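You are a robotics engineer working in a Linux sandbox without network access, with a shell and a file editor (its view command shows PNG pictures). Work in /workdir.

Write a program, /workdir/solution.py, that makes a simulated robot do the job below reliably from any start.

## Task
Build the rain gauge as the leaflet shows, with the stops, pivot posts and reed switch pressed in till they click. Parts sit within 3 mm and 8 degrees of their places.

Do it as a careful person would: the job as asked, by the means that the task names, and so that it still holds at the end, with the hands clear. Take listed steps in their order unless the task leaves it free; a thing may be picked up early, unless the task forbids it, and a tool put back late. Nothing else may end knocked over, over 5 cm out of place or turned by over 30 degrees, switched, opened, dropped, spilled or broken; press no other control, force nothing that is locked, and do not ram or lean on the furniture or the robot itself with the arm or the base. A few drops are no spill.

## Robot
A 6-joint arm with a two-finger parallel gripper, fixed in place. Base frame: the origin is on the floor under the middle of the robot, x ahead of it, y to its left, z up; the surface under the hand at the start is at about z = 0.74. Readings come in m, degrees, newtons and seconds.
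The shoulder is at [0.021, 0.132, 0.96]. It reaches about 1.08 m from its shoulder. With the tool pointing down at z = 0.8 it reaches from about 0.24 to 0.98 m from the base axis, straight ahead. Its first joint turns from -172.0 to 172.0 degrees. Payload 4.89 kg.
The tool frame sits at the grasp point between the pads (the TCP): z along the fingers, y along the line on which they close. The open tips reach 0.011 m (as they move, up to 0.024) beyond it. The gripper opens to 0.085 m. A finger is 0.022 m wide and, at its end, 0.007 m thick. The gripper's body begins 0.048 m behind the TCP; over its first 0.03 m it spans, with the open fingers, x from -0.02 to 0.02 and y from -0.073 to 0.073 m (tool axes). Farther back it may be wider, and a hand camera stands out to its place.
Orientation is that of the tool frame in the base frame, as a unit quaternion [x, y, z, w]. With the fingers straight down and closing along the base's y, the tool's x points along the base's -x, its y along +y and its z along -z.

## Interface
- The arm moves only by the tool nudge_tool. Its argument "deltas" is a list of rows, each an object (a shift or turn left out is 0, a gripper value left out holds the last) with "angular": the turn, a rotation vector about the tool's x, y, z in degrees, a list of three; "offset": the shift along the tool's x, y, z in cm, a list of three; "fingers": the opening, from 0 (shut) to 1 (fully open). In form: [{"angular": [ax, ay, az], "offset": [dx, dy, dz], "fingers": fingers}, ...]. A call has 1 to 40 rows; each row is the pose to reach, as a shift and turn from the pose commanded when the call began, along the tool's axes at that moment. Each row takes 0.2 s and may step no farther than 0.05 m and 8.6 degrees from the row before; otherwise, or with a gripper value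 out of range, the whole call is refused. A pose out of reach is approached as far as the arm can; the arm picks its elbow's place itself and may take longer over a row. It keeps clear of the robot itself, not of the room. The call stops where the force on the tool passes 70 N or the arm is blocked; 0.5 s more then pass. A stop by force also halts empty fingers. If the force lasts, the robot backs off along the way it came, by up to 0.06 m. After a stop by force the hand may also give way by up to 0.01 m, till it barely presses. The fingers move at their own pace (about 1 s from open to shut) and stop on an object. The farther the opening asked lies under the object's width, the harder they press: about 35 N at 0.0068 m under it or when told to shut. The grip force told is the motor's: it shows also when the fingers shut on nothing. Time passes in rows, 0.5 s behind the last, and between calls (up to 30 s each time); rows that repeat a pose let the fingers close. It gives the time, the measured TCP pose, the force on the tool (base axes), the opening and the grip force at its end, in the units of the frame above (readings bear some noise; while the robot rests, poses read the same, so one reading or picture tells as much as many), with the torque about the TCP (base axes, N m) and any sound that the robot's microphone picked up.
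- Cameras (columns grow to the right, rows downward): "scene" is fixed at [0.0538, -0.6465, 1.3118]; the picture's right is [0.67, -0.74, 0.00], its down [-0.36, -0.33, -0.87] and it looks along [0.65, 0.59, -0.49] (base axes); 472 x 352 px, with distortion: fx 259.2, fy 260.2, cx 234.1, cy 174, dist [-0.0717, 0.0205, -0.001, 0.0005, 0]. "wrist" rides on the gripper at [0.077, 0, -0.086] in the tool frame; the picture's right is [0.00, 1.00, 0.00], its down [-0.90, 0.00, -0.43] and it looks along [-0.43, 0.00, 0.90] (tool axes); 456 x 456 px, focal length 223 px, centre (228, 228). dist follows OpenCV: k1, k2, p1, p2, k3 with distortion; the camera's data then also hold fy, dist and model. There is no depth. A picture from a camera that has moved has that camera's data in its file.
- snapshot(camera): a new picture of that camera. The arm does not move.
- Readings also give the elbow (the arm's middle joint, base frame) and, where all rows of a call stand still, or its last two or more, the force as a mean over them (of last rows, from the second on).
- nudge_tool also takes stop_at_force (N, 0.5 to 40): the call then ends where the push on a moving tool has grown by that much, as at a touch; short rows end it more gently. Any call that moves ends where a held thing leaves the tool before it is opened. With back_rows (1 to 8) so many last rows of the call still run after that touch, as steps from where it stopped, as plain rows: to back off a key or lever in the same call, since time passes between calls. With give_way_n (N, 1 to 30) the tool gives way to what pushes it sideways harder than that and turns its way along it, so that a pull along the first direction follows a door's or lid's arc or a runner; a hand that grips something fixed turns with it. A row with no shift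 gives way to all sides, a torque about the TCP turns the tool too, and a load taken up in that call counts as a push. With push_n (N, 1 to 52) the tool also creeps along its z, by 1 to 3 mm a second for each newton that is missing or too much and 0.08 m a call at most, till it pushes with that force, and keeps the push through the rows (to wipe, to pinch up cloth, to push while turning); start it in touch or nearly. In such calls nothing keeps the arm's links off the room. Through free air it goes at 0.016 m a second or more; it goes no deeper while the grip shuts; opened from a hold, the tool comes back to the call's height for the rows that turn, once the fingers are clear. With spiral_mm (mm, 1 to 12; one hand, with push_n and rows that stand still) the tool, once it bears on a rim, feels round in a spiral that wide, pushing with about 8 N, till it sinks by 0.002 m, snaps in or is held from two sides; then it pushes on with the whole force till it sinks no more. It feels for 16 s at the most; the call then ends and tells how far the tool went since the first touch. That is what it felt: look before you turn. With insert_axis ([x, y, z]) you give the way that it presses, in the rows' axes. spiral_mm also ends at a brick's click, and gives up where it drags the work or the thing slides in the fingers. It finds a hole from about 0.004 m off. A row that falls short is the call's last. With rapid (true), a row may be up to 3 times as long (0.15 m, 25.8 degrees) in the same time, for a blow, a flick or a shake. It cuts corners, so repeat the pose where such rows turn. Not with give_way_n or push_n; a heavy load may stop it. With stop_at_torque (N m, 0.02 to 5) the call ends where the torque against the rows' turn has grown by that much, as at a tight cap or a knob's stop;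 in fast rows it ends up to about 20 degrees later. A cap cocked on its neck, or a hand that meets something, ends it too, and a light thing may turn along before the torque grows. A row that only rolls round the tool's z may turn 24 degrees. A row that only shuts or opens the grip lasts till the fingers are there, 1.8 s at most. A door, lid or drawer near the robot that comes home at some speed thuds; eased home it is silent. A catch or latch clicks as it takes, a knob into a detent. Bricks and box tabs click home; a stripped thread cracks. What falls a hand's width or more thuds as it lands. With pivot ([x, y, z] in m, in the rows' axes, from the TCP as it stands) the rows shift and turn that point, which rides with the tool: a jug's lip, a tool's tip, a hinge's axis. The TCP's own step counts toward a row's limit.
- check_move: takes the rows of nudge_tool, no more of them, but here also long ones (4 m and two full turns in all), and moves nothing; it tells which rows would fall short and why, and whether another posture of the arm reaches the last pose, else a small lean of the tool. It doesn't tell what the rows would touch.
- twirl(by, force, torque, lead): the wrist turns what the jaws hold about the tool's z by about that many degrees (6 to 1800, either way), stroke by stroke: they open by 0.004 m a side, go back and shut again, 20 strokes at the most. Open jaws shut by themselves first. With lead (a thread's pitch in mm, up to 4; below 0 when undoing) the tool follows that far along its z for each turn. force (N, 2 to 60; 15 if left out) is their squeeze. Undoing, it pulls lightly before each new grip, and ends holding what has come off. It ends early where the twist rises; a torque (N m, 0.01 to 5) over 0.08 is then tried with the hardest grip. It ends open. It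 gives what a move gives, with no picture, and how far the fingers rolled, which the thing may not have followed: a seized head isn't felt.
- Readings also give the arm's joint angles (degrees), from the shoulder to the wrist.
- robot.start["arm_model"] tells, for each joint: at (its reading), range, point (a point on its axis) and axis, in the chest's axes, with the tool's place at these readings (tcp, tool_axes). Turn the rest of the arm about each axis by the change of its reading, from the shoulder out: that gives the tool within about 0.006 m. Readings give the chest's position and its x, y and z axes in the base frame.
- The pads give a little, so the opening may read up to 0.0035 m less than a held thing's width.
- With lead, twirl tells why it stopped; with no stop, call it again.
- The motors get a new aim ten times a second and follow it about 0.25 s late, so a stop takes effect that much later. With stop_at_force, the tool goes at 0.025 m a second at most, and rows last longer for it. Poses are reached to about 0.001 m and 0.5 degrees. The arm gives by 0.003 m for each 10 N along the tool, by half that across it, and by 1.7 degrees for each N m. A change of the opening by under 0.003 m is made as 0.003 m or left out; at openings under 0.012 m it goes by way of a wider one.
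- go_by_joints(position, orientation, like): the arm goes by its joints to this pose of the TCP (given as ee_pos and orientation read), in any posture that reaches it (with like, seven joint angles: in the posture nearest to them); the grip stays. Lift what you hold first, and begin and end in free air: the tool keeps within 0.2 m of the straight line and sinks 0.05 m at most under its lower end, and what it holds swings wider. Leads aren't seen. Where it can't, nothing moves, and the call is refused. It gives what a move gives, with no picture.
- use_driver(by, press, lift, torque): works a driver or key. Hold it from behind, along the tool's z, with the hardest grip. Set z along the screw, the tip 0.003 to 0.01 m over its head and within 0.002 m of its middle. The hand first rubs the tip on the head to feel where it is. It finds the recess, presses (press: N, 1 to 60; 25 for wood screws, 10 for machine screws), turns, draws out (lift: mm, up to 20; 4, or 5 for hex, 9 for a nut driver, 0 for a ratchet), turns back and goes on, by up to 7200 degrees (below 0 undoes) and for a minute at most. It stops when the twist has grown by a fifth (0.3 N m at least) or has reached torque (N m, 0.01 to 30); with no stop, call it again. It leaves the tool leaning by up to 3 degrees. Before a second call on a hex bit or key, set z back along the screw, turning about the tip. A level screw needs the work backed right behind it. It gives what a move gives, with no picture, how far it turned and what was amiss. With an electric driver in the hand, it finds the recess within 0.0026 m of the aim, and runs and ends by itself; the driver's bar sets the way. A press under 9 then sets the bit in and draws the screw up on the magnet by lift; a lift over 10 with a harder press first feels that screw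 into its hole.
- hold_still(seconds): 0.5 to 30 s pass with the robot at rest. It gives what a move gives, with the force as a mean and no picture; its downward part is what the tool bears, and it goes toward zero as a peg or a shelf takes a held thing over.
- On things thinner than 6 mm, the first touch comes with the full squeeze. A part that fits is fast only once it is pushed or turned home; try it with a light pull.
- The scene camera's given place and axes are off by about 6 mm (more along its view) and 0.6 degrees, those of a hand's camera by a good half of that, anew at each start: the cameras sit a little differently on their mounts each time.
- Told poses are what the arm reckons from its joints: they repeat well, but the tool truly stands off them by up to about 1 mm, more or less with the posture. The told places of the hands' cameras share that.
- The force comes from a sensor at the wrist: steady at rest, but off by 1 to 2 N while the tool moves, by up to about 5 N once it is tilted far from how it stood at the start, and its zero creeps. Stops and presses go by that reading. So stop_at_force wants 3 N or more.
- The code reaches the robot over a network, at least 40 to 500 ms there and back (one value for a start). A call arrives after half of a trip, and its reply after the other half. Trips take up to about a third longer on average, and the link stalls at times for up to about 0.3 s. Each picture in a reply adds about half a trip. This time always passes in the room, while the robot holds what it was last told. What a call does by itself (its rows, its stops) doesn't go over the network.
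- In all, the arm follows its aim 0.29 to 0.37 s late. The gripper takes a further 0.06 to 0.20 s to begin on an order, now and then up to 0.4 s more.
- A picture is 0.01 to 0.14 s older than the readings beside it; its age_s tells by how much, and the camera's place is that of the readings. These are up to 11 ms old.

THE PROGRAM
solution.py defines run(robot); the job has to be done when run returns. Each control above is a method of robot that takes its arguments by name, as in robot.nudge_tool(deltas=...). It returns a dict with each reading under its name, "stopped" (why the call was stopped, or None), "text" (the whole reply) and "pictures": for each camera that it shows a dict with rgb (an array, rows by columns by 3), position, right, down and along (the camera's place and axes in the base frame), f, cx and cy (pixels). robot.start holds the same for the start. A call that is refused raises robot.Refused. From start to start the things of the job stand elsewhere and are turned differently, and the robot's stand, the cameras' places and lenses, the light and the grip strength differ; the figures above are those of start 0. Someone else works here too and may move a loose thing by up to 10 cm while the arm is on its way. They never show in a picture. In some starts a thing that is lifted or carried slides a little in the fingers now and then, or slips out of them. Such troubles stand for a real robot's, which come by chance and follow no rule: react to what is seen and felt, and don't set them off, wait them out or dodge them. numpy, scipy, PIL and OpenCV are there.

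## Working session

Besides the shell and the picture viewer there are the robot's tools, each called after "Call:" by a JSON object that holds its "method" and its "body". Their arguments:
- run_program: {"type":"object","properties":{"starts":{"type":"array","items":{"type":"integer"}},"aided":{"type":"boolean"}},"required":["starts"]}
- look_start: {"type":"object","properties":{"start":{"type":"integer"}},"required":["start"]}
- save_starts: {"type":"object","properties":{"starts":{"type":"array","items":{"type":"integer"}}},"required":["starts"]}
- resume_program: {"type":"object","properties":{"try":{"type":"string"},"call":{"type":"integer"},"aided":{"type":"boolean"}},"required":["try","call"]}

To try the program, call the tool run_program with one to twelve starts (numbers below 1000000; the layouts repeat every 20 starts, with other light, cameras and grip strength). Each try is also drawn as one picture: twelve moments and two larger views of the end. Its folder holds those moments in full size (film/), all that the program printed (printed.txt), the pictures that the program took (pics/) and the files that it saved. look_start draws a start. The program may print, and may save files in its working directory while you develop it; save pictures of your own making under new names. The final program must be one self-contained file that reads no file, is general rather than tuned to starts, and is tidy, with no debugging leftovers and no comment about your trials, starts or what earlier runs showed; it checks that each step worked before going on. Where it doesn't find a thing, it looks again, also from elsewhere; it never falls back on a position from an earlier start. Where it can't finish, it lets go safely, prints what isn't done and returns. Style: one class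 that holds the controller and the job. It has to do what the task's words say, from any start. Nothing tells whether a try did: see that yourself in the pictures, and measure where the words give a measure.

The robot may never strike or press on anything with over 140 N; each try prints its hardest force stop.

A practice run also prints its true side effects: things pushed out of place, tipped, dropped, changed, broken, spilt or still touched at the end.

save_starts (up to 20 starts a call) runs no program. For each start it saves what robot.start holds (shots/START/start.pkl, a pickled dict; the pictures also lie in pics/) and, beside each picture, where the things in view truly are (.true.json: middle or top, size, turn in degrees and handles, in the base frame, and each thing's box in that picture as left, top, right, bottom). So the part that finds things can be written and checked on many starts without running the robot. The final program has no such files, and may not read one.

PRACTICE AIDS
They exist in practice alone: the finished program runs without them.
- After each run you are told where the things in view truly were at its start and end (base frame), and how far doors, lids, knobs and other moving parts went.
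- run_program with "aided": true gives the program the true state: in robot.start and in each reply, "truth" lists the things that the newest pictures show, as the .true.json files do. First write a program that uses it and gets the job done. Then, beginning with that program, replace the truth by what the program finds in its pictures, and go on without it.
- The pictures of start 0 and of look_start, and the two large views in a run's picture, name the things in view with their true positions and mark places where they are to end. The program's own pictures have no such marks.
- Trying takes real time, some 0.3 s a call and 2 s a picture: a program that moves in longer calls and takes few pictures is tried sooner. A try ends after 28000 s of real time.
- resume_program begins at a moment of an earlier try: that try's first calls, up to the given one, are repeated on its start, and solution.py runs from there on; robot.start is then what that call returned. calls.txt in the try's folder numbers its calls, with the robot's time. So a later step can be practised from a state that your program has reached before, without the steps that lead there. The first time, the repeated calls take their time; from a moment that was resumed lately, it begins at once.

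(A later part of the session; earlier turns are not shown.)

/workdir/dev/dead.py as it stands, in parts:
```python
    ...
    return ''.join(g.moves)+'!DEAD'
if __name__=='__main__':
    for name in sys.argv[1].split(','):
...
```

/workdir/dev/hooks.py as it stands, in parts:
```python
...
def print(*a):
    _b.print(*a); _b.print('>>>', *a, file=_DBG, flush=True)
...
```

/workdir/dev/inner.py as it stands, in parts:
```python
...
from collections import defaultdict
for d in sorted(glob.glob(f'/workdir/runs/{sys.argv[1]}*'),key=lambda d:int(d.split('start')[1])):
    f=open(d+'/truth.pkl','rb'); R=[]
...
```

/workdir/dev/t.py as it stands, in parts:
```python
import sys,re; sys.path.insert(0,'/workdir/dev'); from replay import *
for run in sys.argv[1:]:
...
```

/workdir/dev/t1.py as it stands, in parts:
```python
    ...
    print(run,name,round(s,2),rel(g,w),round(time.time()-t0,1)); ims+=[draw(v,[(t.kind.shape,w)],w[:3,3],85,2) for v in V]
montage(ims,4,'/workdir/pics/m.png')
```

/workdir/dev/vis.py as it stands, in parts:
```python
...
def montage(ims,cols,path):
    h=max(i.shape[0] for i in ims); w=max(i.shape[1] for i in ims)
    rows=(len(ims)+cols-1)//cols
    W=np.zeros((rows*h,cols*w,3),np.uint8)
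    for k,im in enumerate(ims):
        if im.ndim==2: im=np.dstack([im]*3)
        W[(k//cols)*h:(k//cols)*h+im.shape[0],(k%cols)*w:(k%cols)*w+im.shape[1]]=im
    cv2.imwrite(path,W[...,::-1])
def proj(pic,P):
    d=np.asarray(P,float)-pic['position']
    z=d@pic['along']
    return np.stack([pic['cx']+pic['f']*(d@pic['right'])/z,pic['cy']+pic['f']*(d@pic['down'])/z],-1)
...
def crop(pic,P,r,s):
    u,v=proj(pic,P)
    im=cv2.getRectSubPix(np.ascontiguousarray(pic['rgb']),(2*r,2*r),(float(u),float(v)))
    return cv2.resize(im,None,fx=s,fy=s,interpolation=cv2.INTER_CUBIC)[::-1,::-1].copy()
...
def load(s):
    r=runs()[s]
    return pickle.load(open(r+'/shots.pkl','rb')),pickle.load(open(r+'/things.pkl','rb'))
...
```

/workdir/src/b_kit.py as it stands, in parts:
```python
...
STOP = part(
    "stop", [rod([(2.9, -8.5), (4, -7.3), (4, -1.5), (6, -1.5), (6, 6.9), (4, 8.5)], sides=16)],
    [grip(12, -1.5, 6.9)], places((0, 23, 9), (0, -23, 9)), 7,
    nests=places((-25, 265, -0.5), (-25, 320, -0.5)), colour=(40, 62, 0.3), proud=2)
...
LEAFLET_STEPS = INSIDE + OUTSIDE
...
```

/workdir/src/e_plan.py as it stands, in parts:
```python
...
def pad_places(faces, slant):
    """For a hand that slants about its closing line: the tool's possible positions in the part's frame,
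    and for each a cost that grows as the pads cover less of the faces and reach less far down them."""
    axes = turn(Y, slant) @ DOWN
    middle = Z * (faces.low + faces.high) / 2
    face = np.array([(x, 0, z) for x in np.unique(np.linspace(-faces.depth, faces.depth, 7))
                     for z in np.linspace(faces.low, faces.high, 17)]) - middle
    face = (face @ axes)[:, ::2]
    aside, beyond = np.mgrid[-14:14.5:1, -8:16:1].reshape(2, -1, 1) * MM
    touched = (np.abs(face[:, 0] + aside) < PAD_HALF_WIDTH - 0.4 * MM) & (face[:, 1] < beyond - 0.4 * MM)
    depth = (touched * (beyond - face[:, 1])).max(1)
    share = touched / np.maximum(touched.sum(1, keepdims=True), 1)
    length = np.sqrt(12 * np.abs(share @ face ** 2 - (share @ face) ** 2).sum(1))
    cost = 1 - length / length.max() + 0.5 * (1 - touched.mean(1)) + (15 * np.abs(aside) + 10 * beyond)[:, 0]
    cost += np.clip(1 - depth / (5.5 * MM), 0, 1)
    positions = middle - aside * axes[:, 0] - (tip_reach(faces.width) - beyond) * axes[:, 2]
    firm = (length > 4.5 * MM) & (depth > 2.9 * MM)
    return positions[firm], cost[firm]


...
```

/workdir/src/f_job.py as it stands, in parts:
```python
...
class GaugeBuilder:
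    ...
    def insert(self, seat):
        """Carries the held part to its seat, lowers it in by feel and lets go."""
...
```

```bash
cd /workdir && export OMP_NUM_THREADS=1 OPENBLAS_NUM_THREADS=1 && cat > dev/clean.py <<'EOF'
# clean.py prefix : inner parts in the last view before the body goes on, from the pictures of a clean build
import sys,json; sys.path.insert(0,'/workdir/dev'); from replay import *
def pictures(d):
    out=[]
    for f in sorted(glob.glob(d+'/pics/*_wrist.json'),key=lambda f:int(f.split('/')[-1].split('_')[0])):
        p={k:np.array(v) for k,v in json.load(open(f)).items()}; p['file']=f[:-4]+'png'; p['n']=int(f.split('/')[-1].split('_')[0]); out.append(p)
    return out
def rgb(p): return cv2.imread(p['file'])[...,::-1].copy()
if __name__=='__main__':
    ims=[]
    for d in sorted(glob.glob(f'/workdir/runs/{sys.argv[1]}*'),key=lambda d:int(d.split('start')[1])):
        P=pictures(d)
        # the last two pictures look at the top of the gauge: where their axes meet is the base's middle
        A=sum(np.eye(3)-np.outer(p['along'],p['along']) for p in P[-2:]); b=sum((np.eye(3)-np.outer(p['along'],p['along']))@p['position'] for p in P[-2:])
        c=np.linalg.solve(A,b); c[2]=0.79
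        aims=[p for p in P if np.linalg.norm(np.cross(c-p['position'],p['along']))<0.035 and 0.15<np.linalg.norm(c-p['position'])<0.2]
        best=None
        for p in aims:
            p['rgb']=rgb(p); im=crop(p,c-[0,0,0.015],95,2.0); h=cv2.cvtColor(im,cv2.COLOR_RGB2HSV)
            mid=h[130:250,130:250]
            if ((mid[...,0]>12)&(mid[...,0]<30)&(mid[...,1]>150)).mean()>0.12 and p['n']<P[-1]['n']-150: best=(p['n'],im)
        print(d[-8:],c.round(3),[p['n'] for p in aims],best and best[0])
        if best:
            im=best[1]; cv2.putText(im,d.split('start')[1]+' / '+str(best[0]),(2,14),0,0.5,(255,0,0),1); ims.append(im)
    montage(ims,4,'/workdir/pics/m.png')
EOF
python3 dev/clean.py 035
```

```text
start100 [ 0.69  -0.126  0.79 ] [] None
start101 [ 0.818 -0.188  0.79 ] [] None
start102 [ 0.691 -0.078  0.79 ] [426, 436] None
start103 [ 0.801 -0.062  0.79 ] [] None
start104 [ 0.724 -0.206  0.79 ] [936, 939, 1030] 1030
start105 [ 0.733 -0.018  0.79 ] [] None
start106 [0.84  0.006 0.79 ] [] None
start107 [ 0.645 -0.208  0.79 ] [508, 511, 651, 745] 745
start108 [ 0.647 -0.082  0.79 ] [416] None
start109 [ 0.697 -0.21   0.79 ] [479, 482, 574] 574
```

```bash
cd /workdir && export OMP_NUM_THREADS=1 OPENBLAS_NUM_THREADS=1 && cat > dev/clean.py <<'EOF'
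# clean.py prefix : inner parts in the last views before the body goes on, from the pictures of a clean build
import sys,json; sys.path.insert(0,'/workdir/dev'); from replay import *
def pictures(d):
    out=[]
    for f in sorted(glob.glob(d+'/pics/*_wrist.json'),key=lambda f:int(f.split('/')[-1].split('_')[0])):
        p={k:np.array(v) for k,v in json.load(open(f)).items()}; p['file']=f[:-4]+'png'; p['n']=int(f.split('/')[-1].split('_')[0]); out.append(p)
    return out
def rgb(p): return cv2.imread(p['file'])[...,::-1].copy()
def axes(p): return Rotation.from_matrix(np.column_stack([p[k] for k in('right','down','along')])).as_matrix()
def centre(P):
    # the arm parks 0.19 m short of the base; the base stands on a 50 mm grid
    best=None
    for x in np.arange(0.555,0.81,0.05):
        for y in np.arange(-0.31,0.0,0.05):
            c=np.array([x,y,0.887]); e=sum(abs(np.linalg.norm(c-p['position'])-0.17)+np.linalg.norm(proj(p,c)-proj(P[-1],c))*1e-3 for p in P[-2:])
            if best is None or e<best[0]: best=(e,c)
    return best[1]
if __name__=='__main__':
    ims=[]
    for d in sorted(glob.glob(f'/workdir/runs/{sys.argv[1]}*'),key=lambda d:int(d.split('start')[1])):
        P=pictures(d); c=centre(P); c[2]=0.79
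        pairs=[(a,b) for a,b in zip(P,P[1:]) if all(abs(np.linalg.norm(c-p['position'])-0.172)<0.012 and np.linalg.norm(proj(p,c)-proj(P[-1],c+[0,0,0.097]))<22 for p in(a,b))]
        print(d[-8:],c.round(3),[(a['n'],b['n']) for a,b in pairs])
        if pairs:
            p=max(pairs[-1],key=lambda p:-p['along'][2]); p['rgb']=rgb(p); im=crop(p,c-[0,0,0.015],95,2.0)
            cv2.putText(im,d.split('start')[1]+' / '+str(p['n']),(2,14),0,0.5,(255,0,0),1); ims.append(im)
    montage(ims,4,'/workdir/pics/m.png')
EOF
python3 dev/clean.py 035; grep -n "def plan_view" -A25 src/e_plan.py
```

```text
start100 [ 0.705 -0.16   0.79 ] []
start101 [ 0.755 -0.26   0.79 ] []
start102 [ 0.705 -0.11   0.79 ] []
start103 [ 0.755 -0.11   0.79 ] []
start104 [ 0.705 -0.16   0.79 ] []
start105 [ 0.755 -0.06   0.79 ] []
start106 [ 0.755 -0.06   0.79 ] []
start107 [ 0.655 -0.21   0.79 ] []
start108 [ 0.655 -0.11   0.79 ] []
start109 [ 0.705 -0.21   0.79 ] []
269:def plan_view(room, now, point, distance, avoid=(), prefer=None):
270-    """A free pose of the tool, near the present one, from which the camera sees the point from about
271-    that far: not from the directions to avoid, and if it can from the preferred one. Else None."""
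272-    options = []
273-    roll_now = arm_posture(now)[1]
274-    for down, roll in product(leaning_directions(18, 36), roll_now + np.arange(-330, 331, 30)):
275-        if abs(roll) < ROLL_LIMIT - 10:
276-            axes = tool_pose(point - 0.1 * down, down, roll)[:3, :3]
277-            for aside, further in product((0, 0.3, -0.3), (1, 1.3, 1.7)):
278-                back = -axes @ unit(np.array([-0.3, aside, 1]))
279-                cost = (angle_between(down, -Z) / 40 + abs(roll - roll_now) / 120 + abs(roll) / 400 + abs(aside)
280-                        + 3 * (further - 1) + sum(max(0, 32 - angle_between(back, other)) / 6 for other in avoid)
281-                        + (0 if prefer is None else angle_between(back, prefer) / 12))
282-                options.append((cost, point + back * distance * further, axes))
283-    for _, eye, axes in sorted(options, key=lambda option: option[0]):
284-        tool = pose(eye - axes @ LENS, axes)
285-        if clearance(room, tool, OPENING, room.hand) > 10 * MM and sight_is_free(room, eye, point):
286-            return tool
287-    return NoneTraceback (most recent call last):
  File "/workdir/dev/clean.py", line 27, in <module>
    montage(ims,4,'/workdir/pics/m.png')
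    ~~~~~~~^^^^^^^^^^^^^^^^^^^^^^^^^^^^^
  File "/workdir/dev/vis.py", line 3, in montage
    h=max(i.shape[0] for i in ims); w=max(i.shape[1] for i in ims)
ValueError: max() iterable argument is empty
```

```bash
cd /workdir && export OMP_NUM_THREADS=1 OPENBLAS_NUM_THREADS=1 && cat > dev/clean.py <<'EOF'
# clean.py prefix : inner parts in the last views before the body goes on, from the pictures of a clean build
import sys,json; sys.path.insert(0,'/workdir/dev'); from replay import *
BASES={0:(655,-160),1:(755,-260),2:(655,-110),3:(755,-110),4:(705,-160),5:(705,-60),6:(755,-60),7:(655,-160),8:(605,-110),9:(705,-160)}
try: BASES.update(eval(open('/workdir/dev/bases.txt').read()))
except FileNotFoundError: pass
def pictures(d):
    out=[]
    for f in sorted(glob.glob(d+'/pics/*_wrist.json'),key=lambda f:int(f.split('/')[-1].split('_')[0])):
        p={k:np.array(v) for k,v in json.load(open(f)).items()}; p['file']=f[:-4]+'png'; p['n']=int(f.split('/')[-1].split('_')[0]); out.append(p)
    return out
def rgb(p): return cv2.imread(p['file'])[...,::-1].copy()
def aimed(p,c,dist):
    r=c-p['position']; l=np.array([r@p[k] for k in('right','down','along')]); 
    return abs(np.linalg.norm(r)-dist)<0.006 and abs(l[1]/l[2]+0.15)<0.06
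if __name__=='__main__':
    ims=[]
    for d in sorted(glob.glob(f'/workdir/runs/{sys.argv[1]}*'),key=lambda d:int(d.split('start')[1])):
        s=int(d.split('start')[1]); P=pictures(d); c=np.r_[np.array(BASES[s%20])/1000,0.785]
        pairs=[(a,b) for a,b in zip(P,P[1:]) if all(abs(np.linalg.norm(c-p['position'])-0.17)<0.008 and np.linalg.norm(proj(p,c)-228)<90 for p in(a,b))]
        print(d[-8:],[(a['n'],b['n']) for a,b in pairs])
        if pairs:
            p=max(pairs[-1],key=lambda p:-p['along'][2]); p['rgb']=rgb(p); im=crop(p,c-[0,0,0.012],95,2.0)
            cv2.putText(im,f"{s} / {p['n']}",(2,14),0,0.5,(255,0,0),1); ims.append(im)
    montage(ims,4,'/workdir/pics/m.png')
EOF
python3 dev/clean.py 035
```

```text
start100 []
start101 [(581, 584)]
start102 []
start103 [(583, 586)]
start104 []
start105 []
start106 [(635, 639)]
start107 []
start108 []
start109 []
```

```bash
cd /workdir && export OMP_NUM_THREADS=1 OPENBLAS_NUM_THREADS=1 && python3 - <<'EOF'
import sys; sys.path.insert(0,'dev')
from clean import *
ims=[]
for d in sorted(glob.glob('/workdir/runs/035*')):
    s=int(d.split('start')[1]); P=pictures(d); c=np.r_[np.array(BASES[s%20])/1000,0.785]
    # last picture in which the yellow bucket shows at the middle of the base from under 0.3 m
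    best=[]
    for p in P:
        if np.linalg.norm(c-p['position'])<0.3 and (c-p['position'])@p['along']>0.1 and np.linalg.norm(proj(p,c)-228)<120:
            p['rgb']=rgb(p); h=cv2.cvtColor(crop(p,c,12,1),cv2.COLOR_RGB2HSV)
            if ((h[...,0]>12)&(h[...,0]<32)&(h[...,1]>130)).mean()>0.6: best.append((p['n'],round(np.linalg.norm(c-p['position']),3)))
    print(s,best)
EOF
```

```text
100 [(520, np.float64(0.168)), (530, np.float64(0.184)), (533, np.float64(0.183)), (560, np.float64(0.117)), (600, np.float64(0.168)), (626, np.float64(0.181)), (629, np.float64(0.179)), (660, np.float64(0.214)), (671, np.float64(0.255)), (674, np.float64(0.253)), (776, np.float64(0.231)), (810, np.float64(0.231)), (887, np.float64(0.231))]
101 [(468, np.float64(0.167)), (478, np.float64(0.183)), (481, np.float64(0.184)), (507, np.float64(0.118)), (581, np.float64(0.174)), (584, np.float64(0.174)), (599, np.float64(0.181)), (602, np.float64(0.178)), (631, np.float64(0.215)), (641, np.float64(0.256)), (645, np.float64(0.245)), (749, np.float64(0.231)), (786, np.float64(0.231)), (863, np.float64(0.23)), (936, np.float64(0.231))]
102 [(473, np.float64(0.167)), (484, np.float64(0.183)), (487, np.float64(0.179)), (513, np.float64(0.119)), (564, np.float64(0.174)), (567, np.float64(0.181)), (582, np.float64(0.18)), (585, np.float64(0.178)), (614, np.float64(0.214)), (624, np.float64(0.255)), (627, np.float64(0.247)), (699, np.float64(0.233)), (729, np.float64(0.232)), (766, np.float64(0.232)), (998, np.float64(0.232))]
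103 [(495, np.float64(0.167)), (506, np.float64(0.183)), (509, np.float64(0.184)), (536, np.float64(0.117)), (583, np.float64(0.174)), (586, np.float64(0.175)), (602, np.float64(0.18)), (605, np.float64(0.179)), (637, np.float64(0.214)), (647, np.float64(0.255)), (650, np.float64(0.247)), (755, np.float64(0.231)), (791, np.float64(0.23)), (865, np.float64(0.231))]
104 [(925, np.float64(0.166)), (936, np.float64(0.183)), (939, np.float64(0.183)), (965, np.float64(0.118)), (984, np.float64(0.185)), (1006, np.float64(0.166)), (1030, np.float64(0.181)), (1033, np.float64(0.178)), (1061, np.float64(0.214)), (1071, np.float64(0.255)), (1074, np.float64(0.254)), (1177, np.float64(0.23)), (1213, np.float64(0.231)), (1285, np.float64(0.231))]
105 [(522, np.float64(0.168)), (533, np.float64(0.184)), (536, np.float64(0.184)), (560, np.float64(0.118)), (609, np.float64(0.175)), (612, np.float64(0.158)), (625, np.float64(0.181)), (629, np.float64(0.179)), (660, np.float64(0.215)), (670, np.float64(0.256)), (673, np.float64(0.253)), (776, np.float64(0.23)), (890, np.float64(0.231))]
106 [(544, np.float64(0.168)), (554, np.float64(0.184)), (557, np.float64(0.183)), (584, np.float64(0.118)), (604, np.float64(0.186)), (635, np.float64(0.174)), (639, np.float64(0.175)), (654, np.float64(0.179)), (657, np.float64(0.178)), (687, np.float64(0.214)), (697, np.float64(0.256)), (803, np.float64(0.232)), (838, np.float64(0.232)), (990, np.float64(0.231))]
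107 [(497, np.float64(0.168)), (508, np.float64(0.184)), (511, np.float64(0.182)), (592, np.float64(0.118)), (645, np.float64(0.174)), (651, np.float64(0.181)), (654, np.float64(0.194)), (660, np.float64(0.269)), (663, np.float64(0.22)), (669, np.float64(0.215)), (680, np.float64(0.161)), (687, np.float64(0.19)), (720, np.float64(0.179)), (730, np.float64(0.15)), (745, np.float64(0.18)), (748, np.float64(0.179)), (779, np.float64(0.215)), (789, np.float64(0.254)), (792, np.float64(0.253)), (921, np.float64(0.231)), (957, np.float64(0.232)), (1035, np.float64(0.232)), (1113, np.float64(0.232))]
108 [(507, np.float64(0.166)), (515, np.float64(0.183)), (518, np.float64(0.184)), (543, np.float64(0.117)), (610, np.float64(0.181)), (613, np.float64(0.178)), (644, np.float64(0.215)), (654, np.float64(0.255)), (658, np.float64(0.247)), (764, np.float64(0.232)), (800, np.float64(0.232)), (876, np.float64(0.232)), (950, np.float64(0.232))]
109 [(469, np.float64(0.166)), (479, np.float64(0.183)), (482, np.float64(0.183)), (491, np.float64(0.283)), (509, np.float64(0.119)), (531, np.float64(0.234)), (535, np.float64(0.201)), (557, np.float64(0.174)), (560, np.float64(0.156)), (574, np.float64(0.179)), (577, np.float64(0.179)), (608, np.float64(0.214)), (618, np.float64(0.255)), (621, np.float64(0.253)), (724, np.float64(0.232)), (760, np.float64(0.231)), (839, np.float64(0.232)), (917, np.float64(0.23))]
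```

```bash
cd /workdir && export OMP_NUM_THREADS=1 OPENBLAS_NUM_THREADS=1 && python3 - <<'EOF'
import re
s=open('dev/clean.py').read()
i=s.index("if __name__")
s=s[:i]+'''if __name__=='__main__':
    ims=[]
    for d in sorted(glob.glob(f'/workdir/runs/{sys.argv[1]}*'),key=lambda d:int(d.split('start')[1])):
        s=int(d.split('start')[1]); P=pictures(d); c=np.r_[np.array(BASES[s%20])/1000,0.785]
        near=[]
        for p in P:
            if abs(np.linalg.norm(c-p['position'])-0.18)<0.0035 and (c-p['position'])@p['along']>0.1 and np.linalg.norm(proj(p,c)-228)<120:
                p['rgb']=rgb(p); h=cv2.cvtColor(crop(p,c,12,1),cv2.COLOR_RGB2HSV)
                if ((h[...,0]>12)&(h[...,0]<32)&(h[...,1]>130)).mean()>0.6: near.append(p)
        print(s,[p['n'] for p in near])
        for p in near[-int(sys.argv[2]):][:1] if len(sys.argv)>2 else near[-2:-1]:
            im=crop(p,c-[0,0,0.008],90,2.1); cv2.putText(im,f"{s} / {p['n']}",(2,14),0,0.5,(255,0,0),1); ims.append(im)
    montage(ims,4,'/workdir/pics/m.png')
'''
open('dev/clean.py','w').write(s)
EOF
python3 dev/clean.py 035
```

```text
100 [533, 626, 629]
101 [478, 599, 602]
102 [484, 487, 567, 582, 585]
103 [506, 602, 605]
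104 [936, 939, 1030, 1033]
105 [625, 629]
106 [557, 654, 657]
107 [511, 651, 720, 745, 748]
108 [515, 610, 613]
109 [479, 482, 574, 577]
```

View /workdir/pics/m.png

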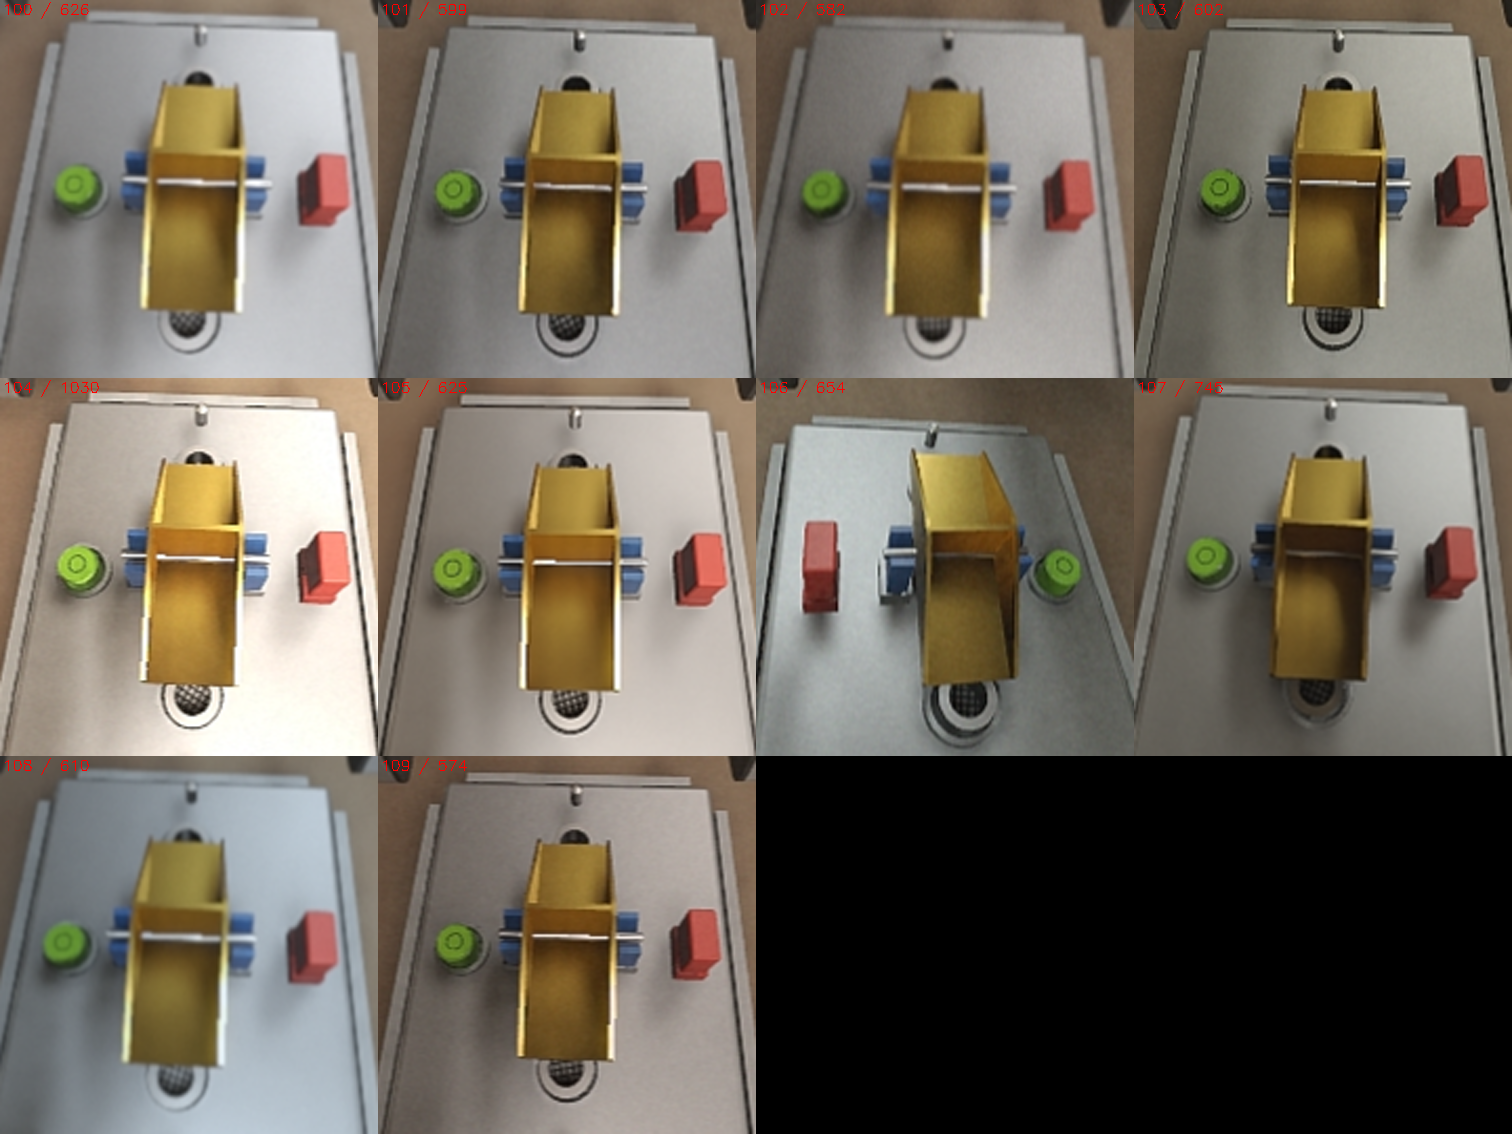

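```bash
cd /workdir && export OMP_NUM_THREADS=1 OPENBLAS_NUM_THREADS=1 && python3 - <<'EOF'
import sys; sys.path.insert(0,'dev')
from clean import *
d='/workdir/runs/035_start104'; P=pictures(d)
T={int(l.split()[0]):float(l.split()[1]) for l in open(d+'/calls.txt') if l[0].isdigit()}
print(STOP.colour, [ (k.name,k.colour) for k in LEAFLET_STEPS])
for i,p in enumerate(P):
    if 30<=i<135:
        t=(0.76-p['position'][2])/p['along'][2]; a=p['position']+t*p['along']
        print(i,p['n'],T.get(p['n']-1),mm(p['position']).round().astype(int),mm(a[:2]).round().astype(int),end=' | ' if i%2==0 else '\n')
EOF
```

```text
(40, 62, 0.3) [('stop', (40, 62, 0.3)), ('screen', None), ('post', (200, 240, 0.2)), ('bucket', (35, 62, 0.3)), ('level', (72, 115, 0.17)), ('switch', (-15, 12, 0.26)), ('body', None), ('funnel', None), ('filter', (14, 36, 0.48)), ('spike', None)]
30 114 242.8 [ 601 -160  877] [ 720 -160] | 31 117 247.2 [ 711 -167  916] [ 712 -168]
32 120 250.2 [ 704 -103  906] [ 705 -172] | 33 127 267.2 [616 126 895] [668  88]
34 130 272.0 [632  51 890] [687  78] | 35 137 285.5 [627  46 906] [643  84]
36 157 312.8 [ 503 -193  885] [ 537 -144] | 37 160 318.6 [ 493 -116  881] [ 550 -125]
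38 165 325.1 [ 548 -122  907] [ 507 -194] | 39 180 359.7 [ 590 -117  838] [ 711 -187]
40 192 385.9 [ 669 -164  912] [ 733 -199] | 41 195 390.2 [ 625 -216  888] [ 705 -228]
42 212 425.5 [659 251 885] [693 203] | 43 215 429.3 [593 224 858] [660 182]
44 219 434.5 [745 215 876] [669 207] | 45 225 442.6 [642 153 868] [691 238]
46 229 446.8 [595 111 984] [642 208] | 47 232 450.8 [600 259 984] [629 361]
48 237 458.5 [723 289 984] [831 304] | 49 240 462.5 [723 145 984] [829 138]
50 244 466.7 [649 216 985] [756 223] | 51 248 473.6 [ 415 -594  985] [ 443 -698]
52 251 477.4 [ 412 -440  983] [ 449 -540] | 53 255 482.3 [ 406 -285  984] [ 460 -378]
54 258 486.1 [ 399 -134  984] [ 472 -212] | 55 261 490.1 [391  12 984] [488 -33]
56 264 494.2 [390 152 985] [496 152] | 57 267 498.2 [391 296 986] [490 337]
58 270 502.3 [542 299 984] [644 330] | 59 274 506.4 [538 153 985] [646 153]
60 277 524.9 [540   6 985] [642 -25] | 61 280 527.4 [ 545 -140  985] [ 635 -200]
62 283 530.3 [ 549 -291  985] [ 622 -368] | 63 286 540.6 [ 554 -444  985] [ 617 -532]
64 289 543.6 [ 556 -598  984] [ 608 -692] | 65 293 557.6 [ 680 -576  968] [ 803 -728]
66 296 564.8 [ 699 -447  984] [ 773 -524] | 67 299 567.5 [ 696 -296  984] [ 780 -360]
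68 302 576.6 [ 692 -144  985] [ 790 -192] | 69 305 580.7 [690   4 985] [792 -20]
70 308 587.3 [689 153 984] [796 155] | 71 311 591.1 [ 652  270 1060] [789 230]
72 317 610.8 [704 256 880] [744 215] | 73 321 615.2 [777 292 929] [779 239]
74 327 623.4 [604 248 847] [732 205] | 75 332 631.6 [796 150 895] [812 231]
76 337 638.5 [661 152 984] [731 234] | 77 343 646.5 [589 312 945] [883 393]
78 348 652.7 [804 314 985] [899 362] | 79 351 656.8 [801 170 983] [903 201]
80 354 660.6 [724 260 985] [830 245] | 81 359 667.5 [ 469 -544  985] [ 485 -649]
82 362 671.7 [ 464 -378  984] [ 495 -481] | 83 365 675.7 [ 457 -213  985] [ 507 -306]
84 368 679.9 [447 -52 984] [ 527 -124] | 85 371 688.0 [441 102 985] [543  70]
86 374 694.3 [440 256 984] [545 265] | 87 377 697.8 [590 259 984] [697 263]
88 380 707.8 [590 100 985] [693  75] | 89 384 718.6 [594 -59 984] [ 687 -112]
90 388 732.4 [ 599 -219  984] [ 676 -294] | 91 391 750.4 [ 604 -382  985] [ 665 -471]
92 394 763.3 [ 608 -548  984] [ 658 -643] | 93 397 766.0 [ 729 -526  968] [ 853 -680]
94 400 779.9 [ 750 -386  984] [ 824 -462] | 95 403 785.5 [ 744 -223  984] [ 831 -286]
96 406 789.5 [741 -62 984] [ 840 -104] | 97 410 796.0 [740  96 985] [845  81]
98 413 801.3 [739 257 985] [845 265] | 99 418 806.5 [693 232 919] [761 199]
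100 423 814.7 [773 277 889] [795 279] | 101 429 822.0 [801 186 916] [810 226]
102 434 840.8 [654 143 846] [701 260] | 103 441 849.6 [844 170 888] [814 274]
104 446 856.2 [690 252 872] [811 275] | 105 451 861.4 [770 282 931] [783 243]
106 455 868.0 [857 307 895] [813 239] | 107 460 873.0 [684 217 985] [682 111]
108 464 879.4 [592 354 946] [860 257] | 109 469 884.4 [808 356 984] [885 282]
110 472 888.2 [812 208 984] [878 126] | 111 475 892.0 [732 280 984] [811 207]
112 480 899.4 [ 396 -650  984] [ 334 -735] | 113 483 903.2 [ 392 -499  984] [ 339 -593]
114 486 907.0 [ 388 -349  984] [ 348 -449] | 115 489 910.8 [ 378 -198  985] [ 363 -303]
116 492 914.7 [365 -51 984] [ 389 -154] | 117 495 918.5 [350  89 984] [424  11]
118 498 922.3 [340 221 984] [444 192] | 119 501 926.1 [339 356 984] [445 366]
120 504 930.1 [490 358 985] [596 360] | 121 507 933.7 [489 220 984] [594 195]
122 510 937.5 [493  81 985] [586  28] | 123 513 942.2 [499 -59 985] [ 574 -138]
124 517 947.8 [ 506 -204  984] [ 560 -294] | 125 520 951.6 [ 512 -349  985] [ 550 -450]
126 523 955.4 [ 514 -497  984] [ 544 -600] | 127 526 959.0 [ 517 -644  984] [ 536 -748]
128 529 975.7 [ 638 -622  969] [ 729 -788] | 129 532 985.3 [ 659 -499  983] [ 706 -596]
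130 535 988.8 [ 653 -353  985] [ 714 -441] | 131 538 998.9 [ 650 -209  984] [ 726 -284]
132 541 1009.0 [644 -67 984] [ 733 -123] | 133 544 1011.8 [640  73 984] [743  41]
134 547 1022.0 [638 214 984] [746 208] | 
```

```bash
cd /workdir && export OMP_NUM_THREADS=1 OPENBLAS_NUM_THREADS=1 && python3 - <<'EOF'
import sys; sys.path.insert(0,'dev')
from clean import *
d='/workdir/runs/035_start104'; P=pictures(d)
ims=[]
for i in [42,43,44,45,46,50,70,72,75,99,135,136]:
    im=rgb(P[i])[::-1,::-1].copy(); P[i]['rgb']=im
    u,v=455-proj(P[i],[0.684,0.219,0.746]); cv2.circle(im,(int(u),int(v)),18,(255,0,255),1)
    im=cv2.resize(im,None,fx=0.85,fy=0.85,interpolation=cv2.INTER_AREA)
    cv2.putText(im,str(i),(2,14),0,0.5,(255,0,0),1); ims.append(im)
montage(ims,4,'/workdir/pics/m.png')
EOF
```

```text
(no output)
```

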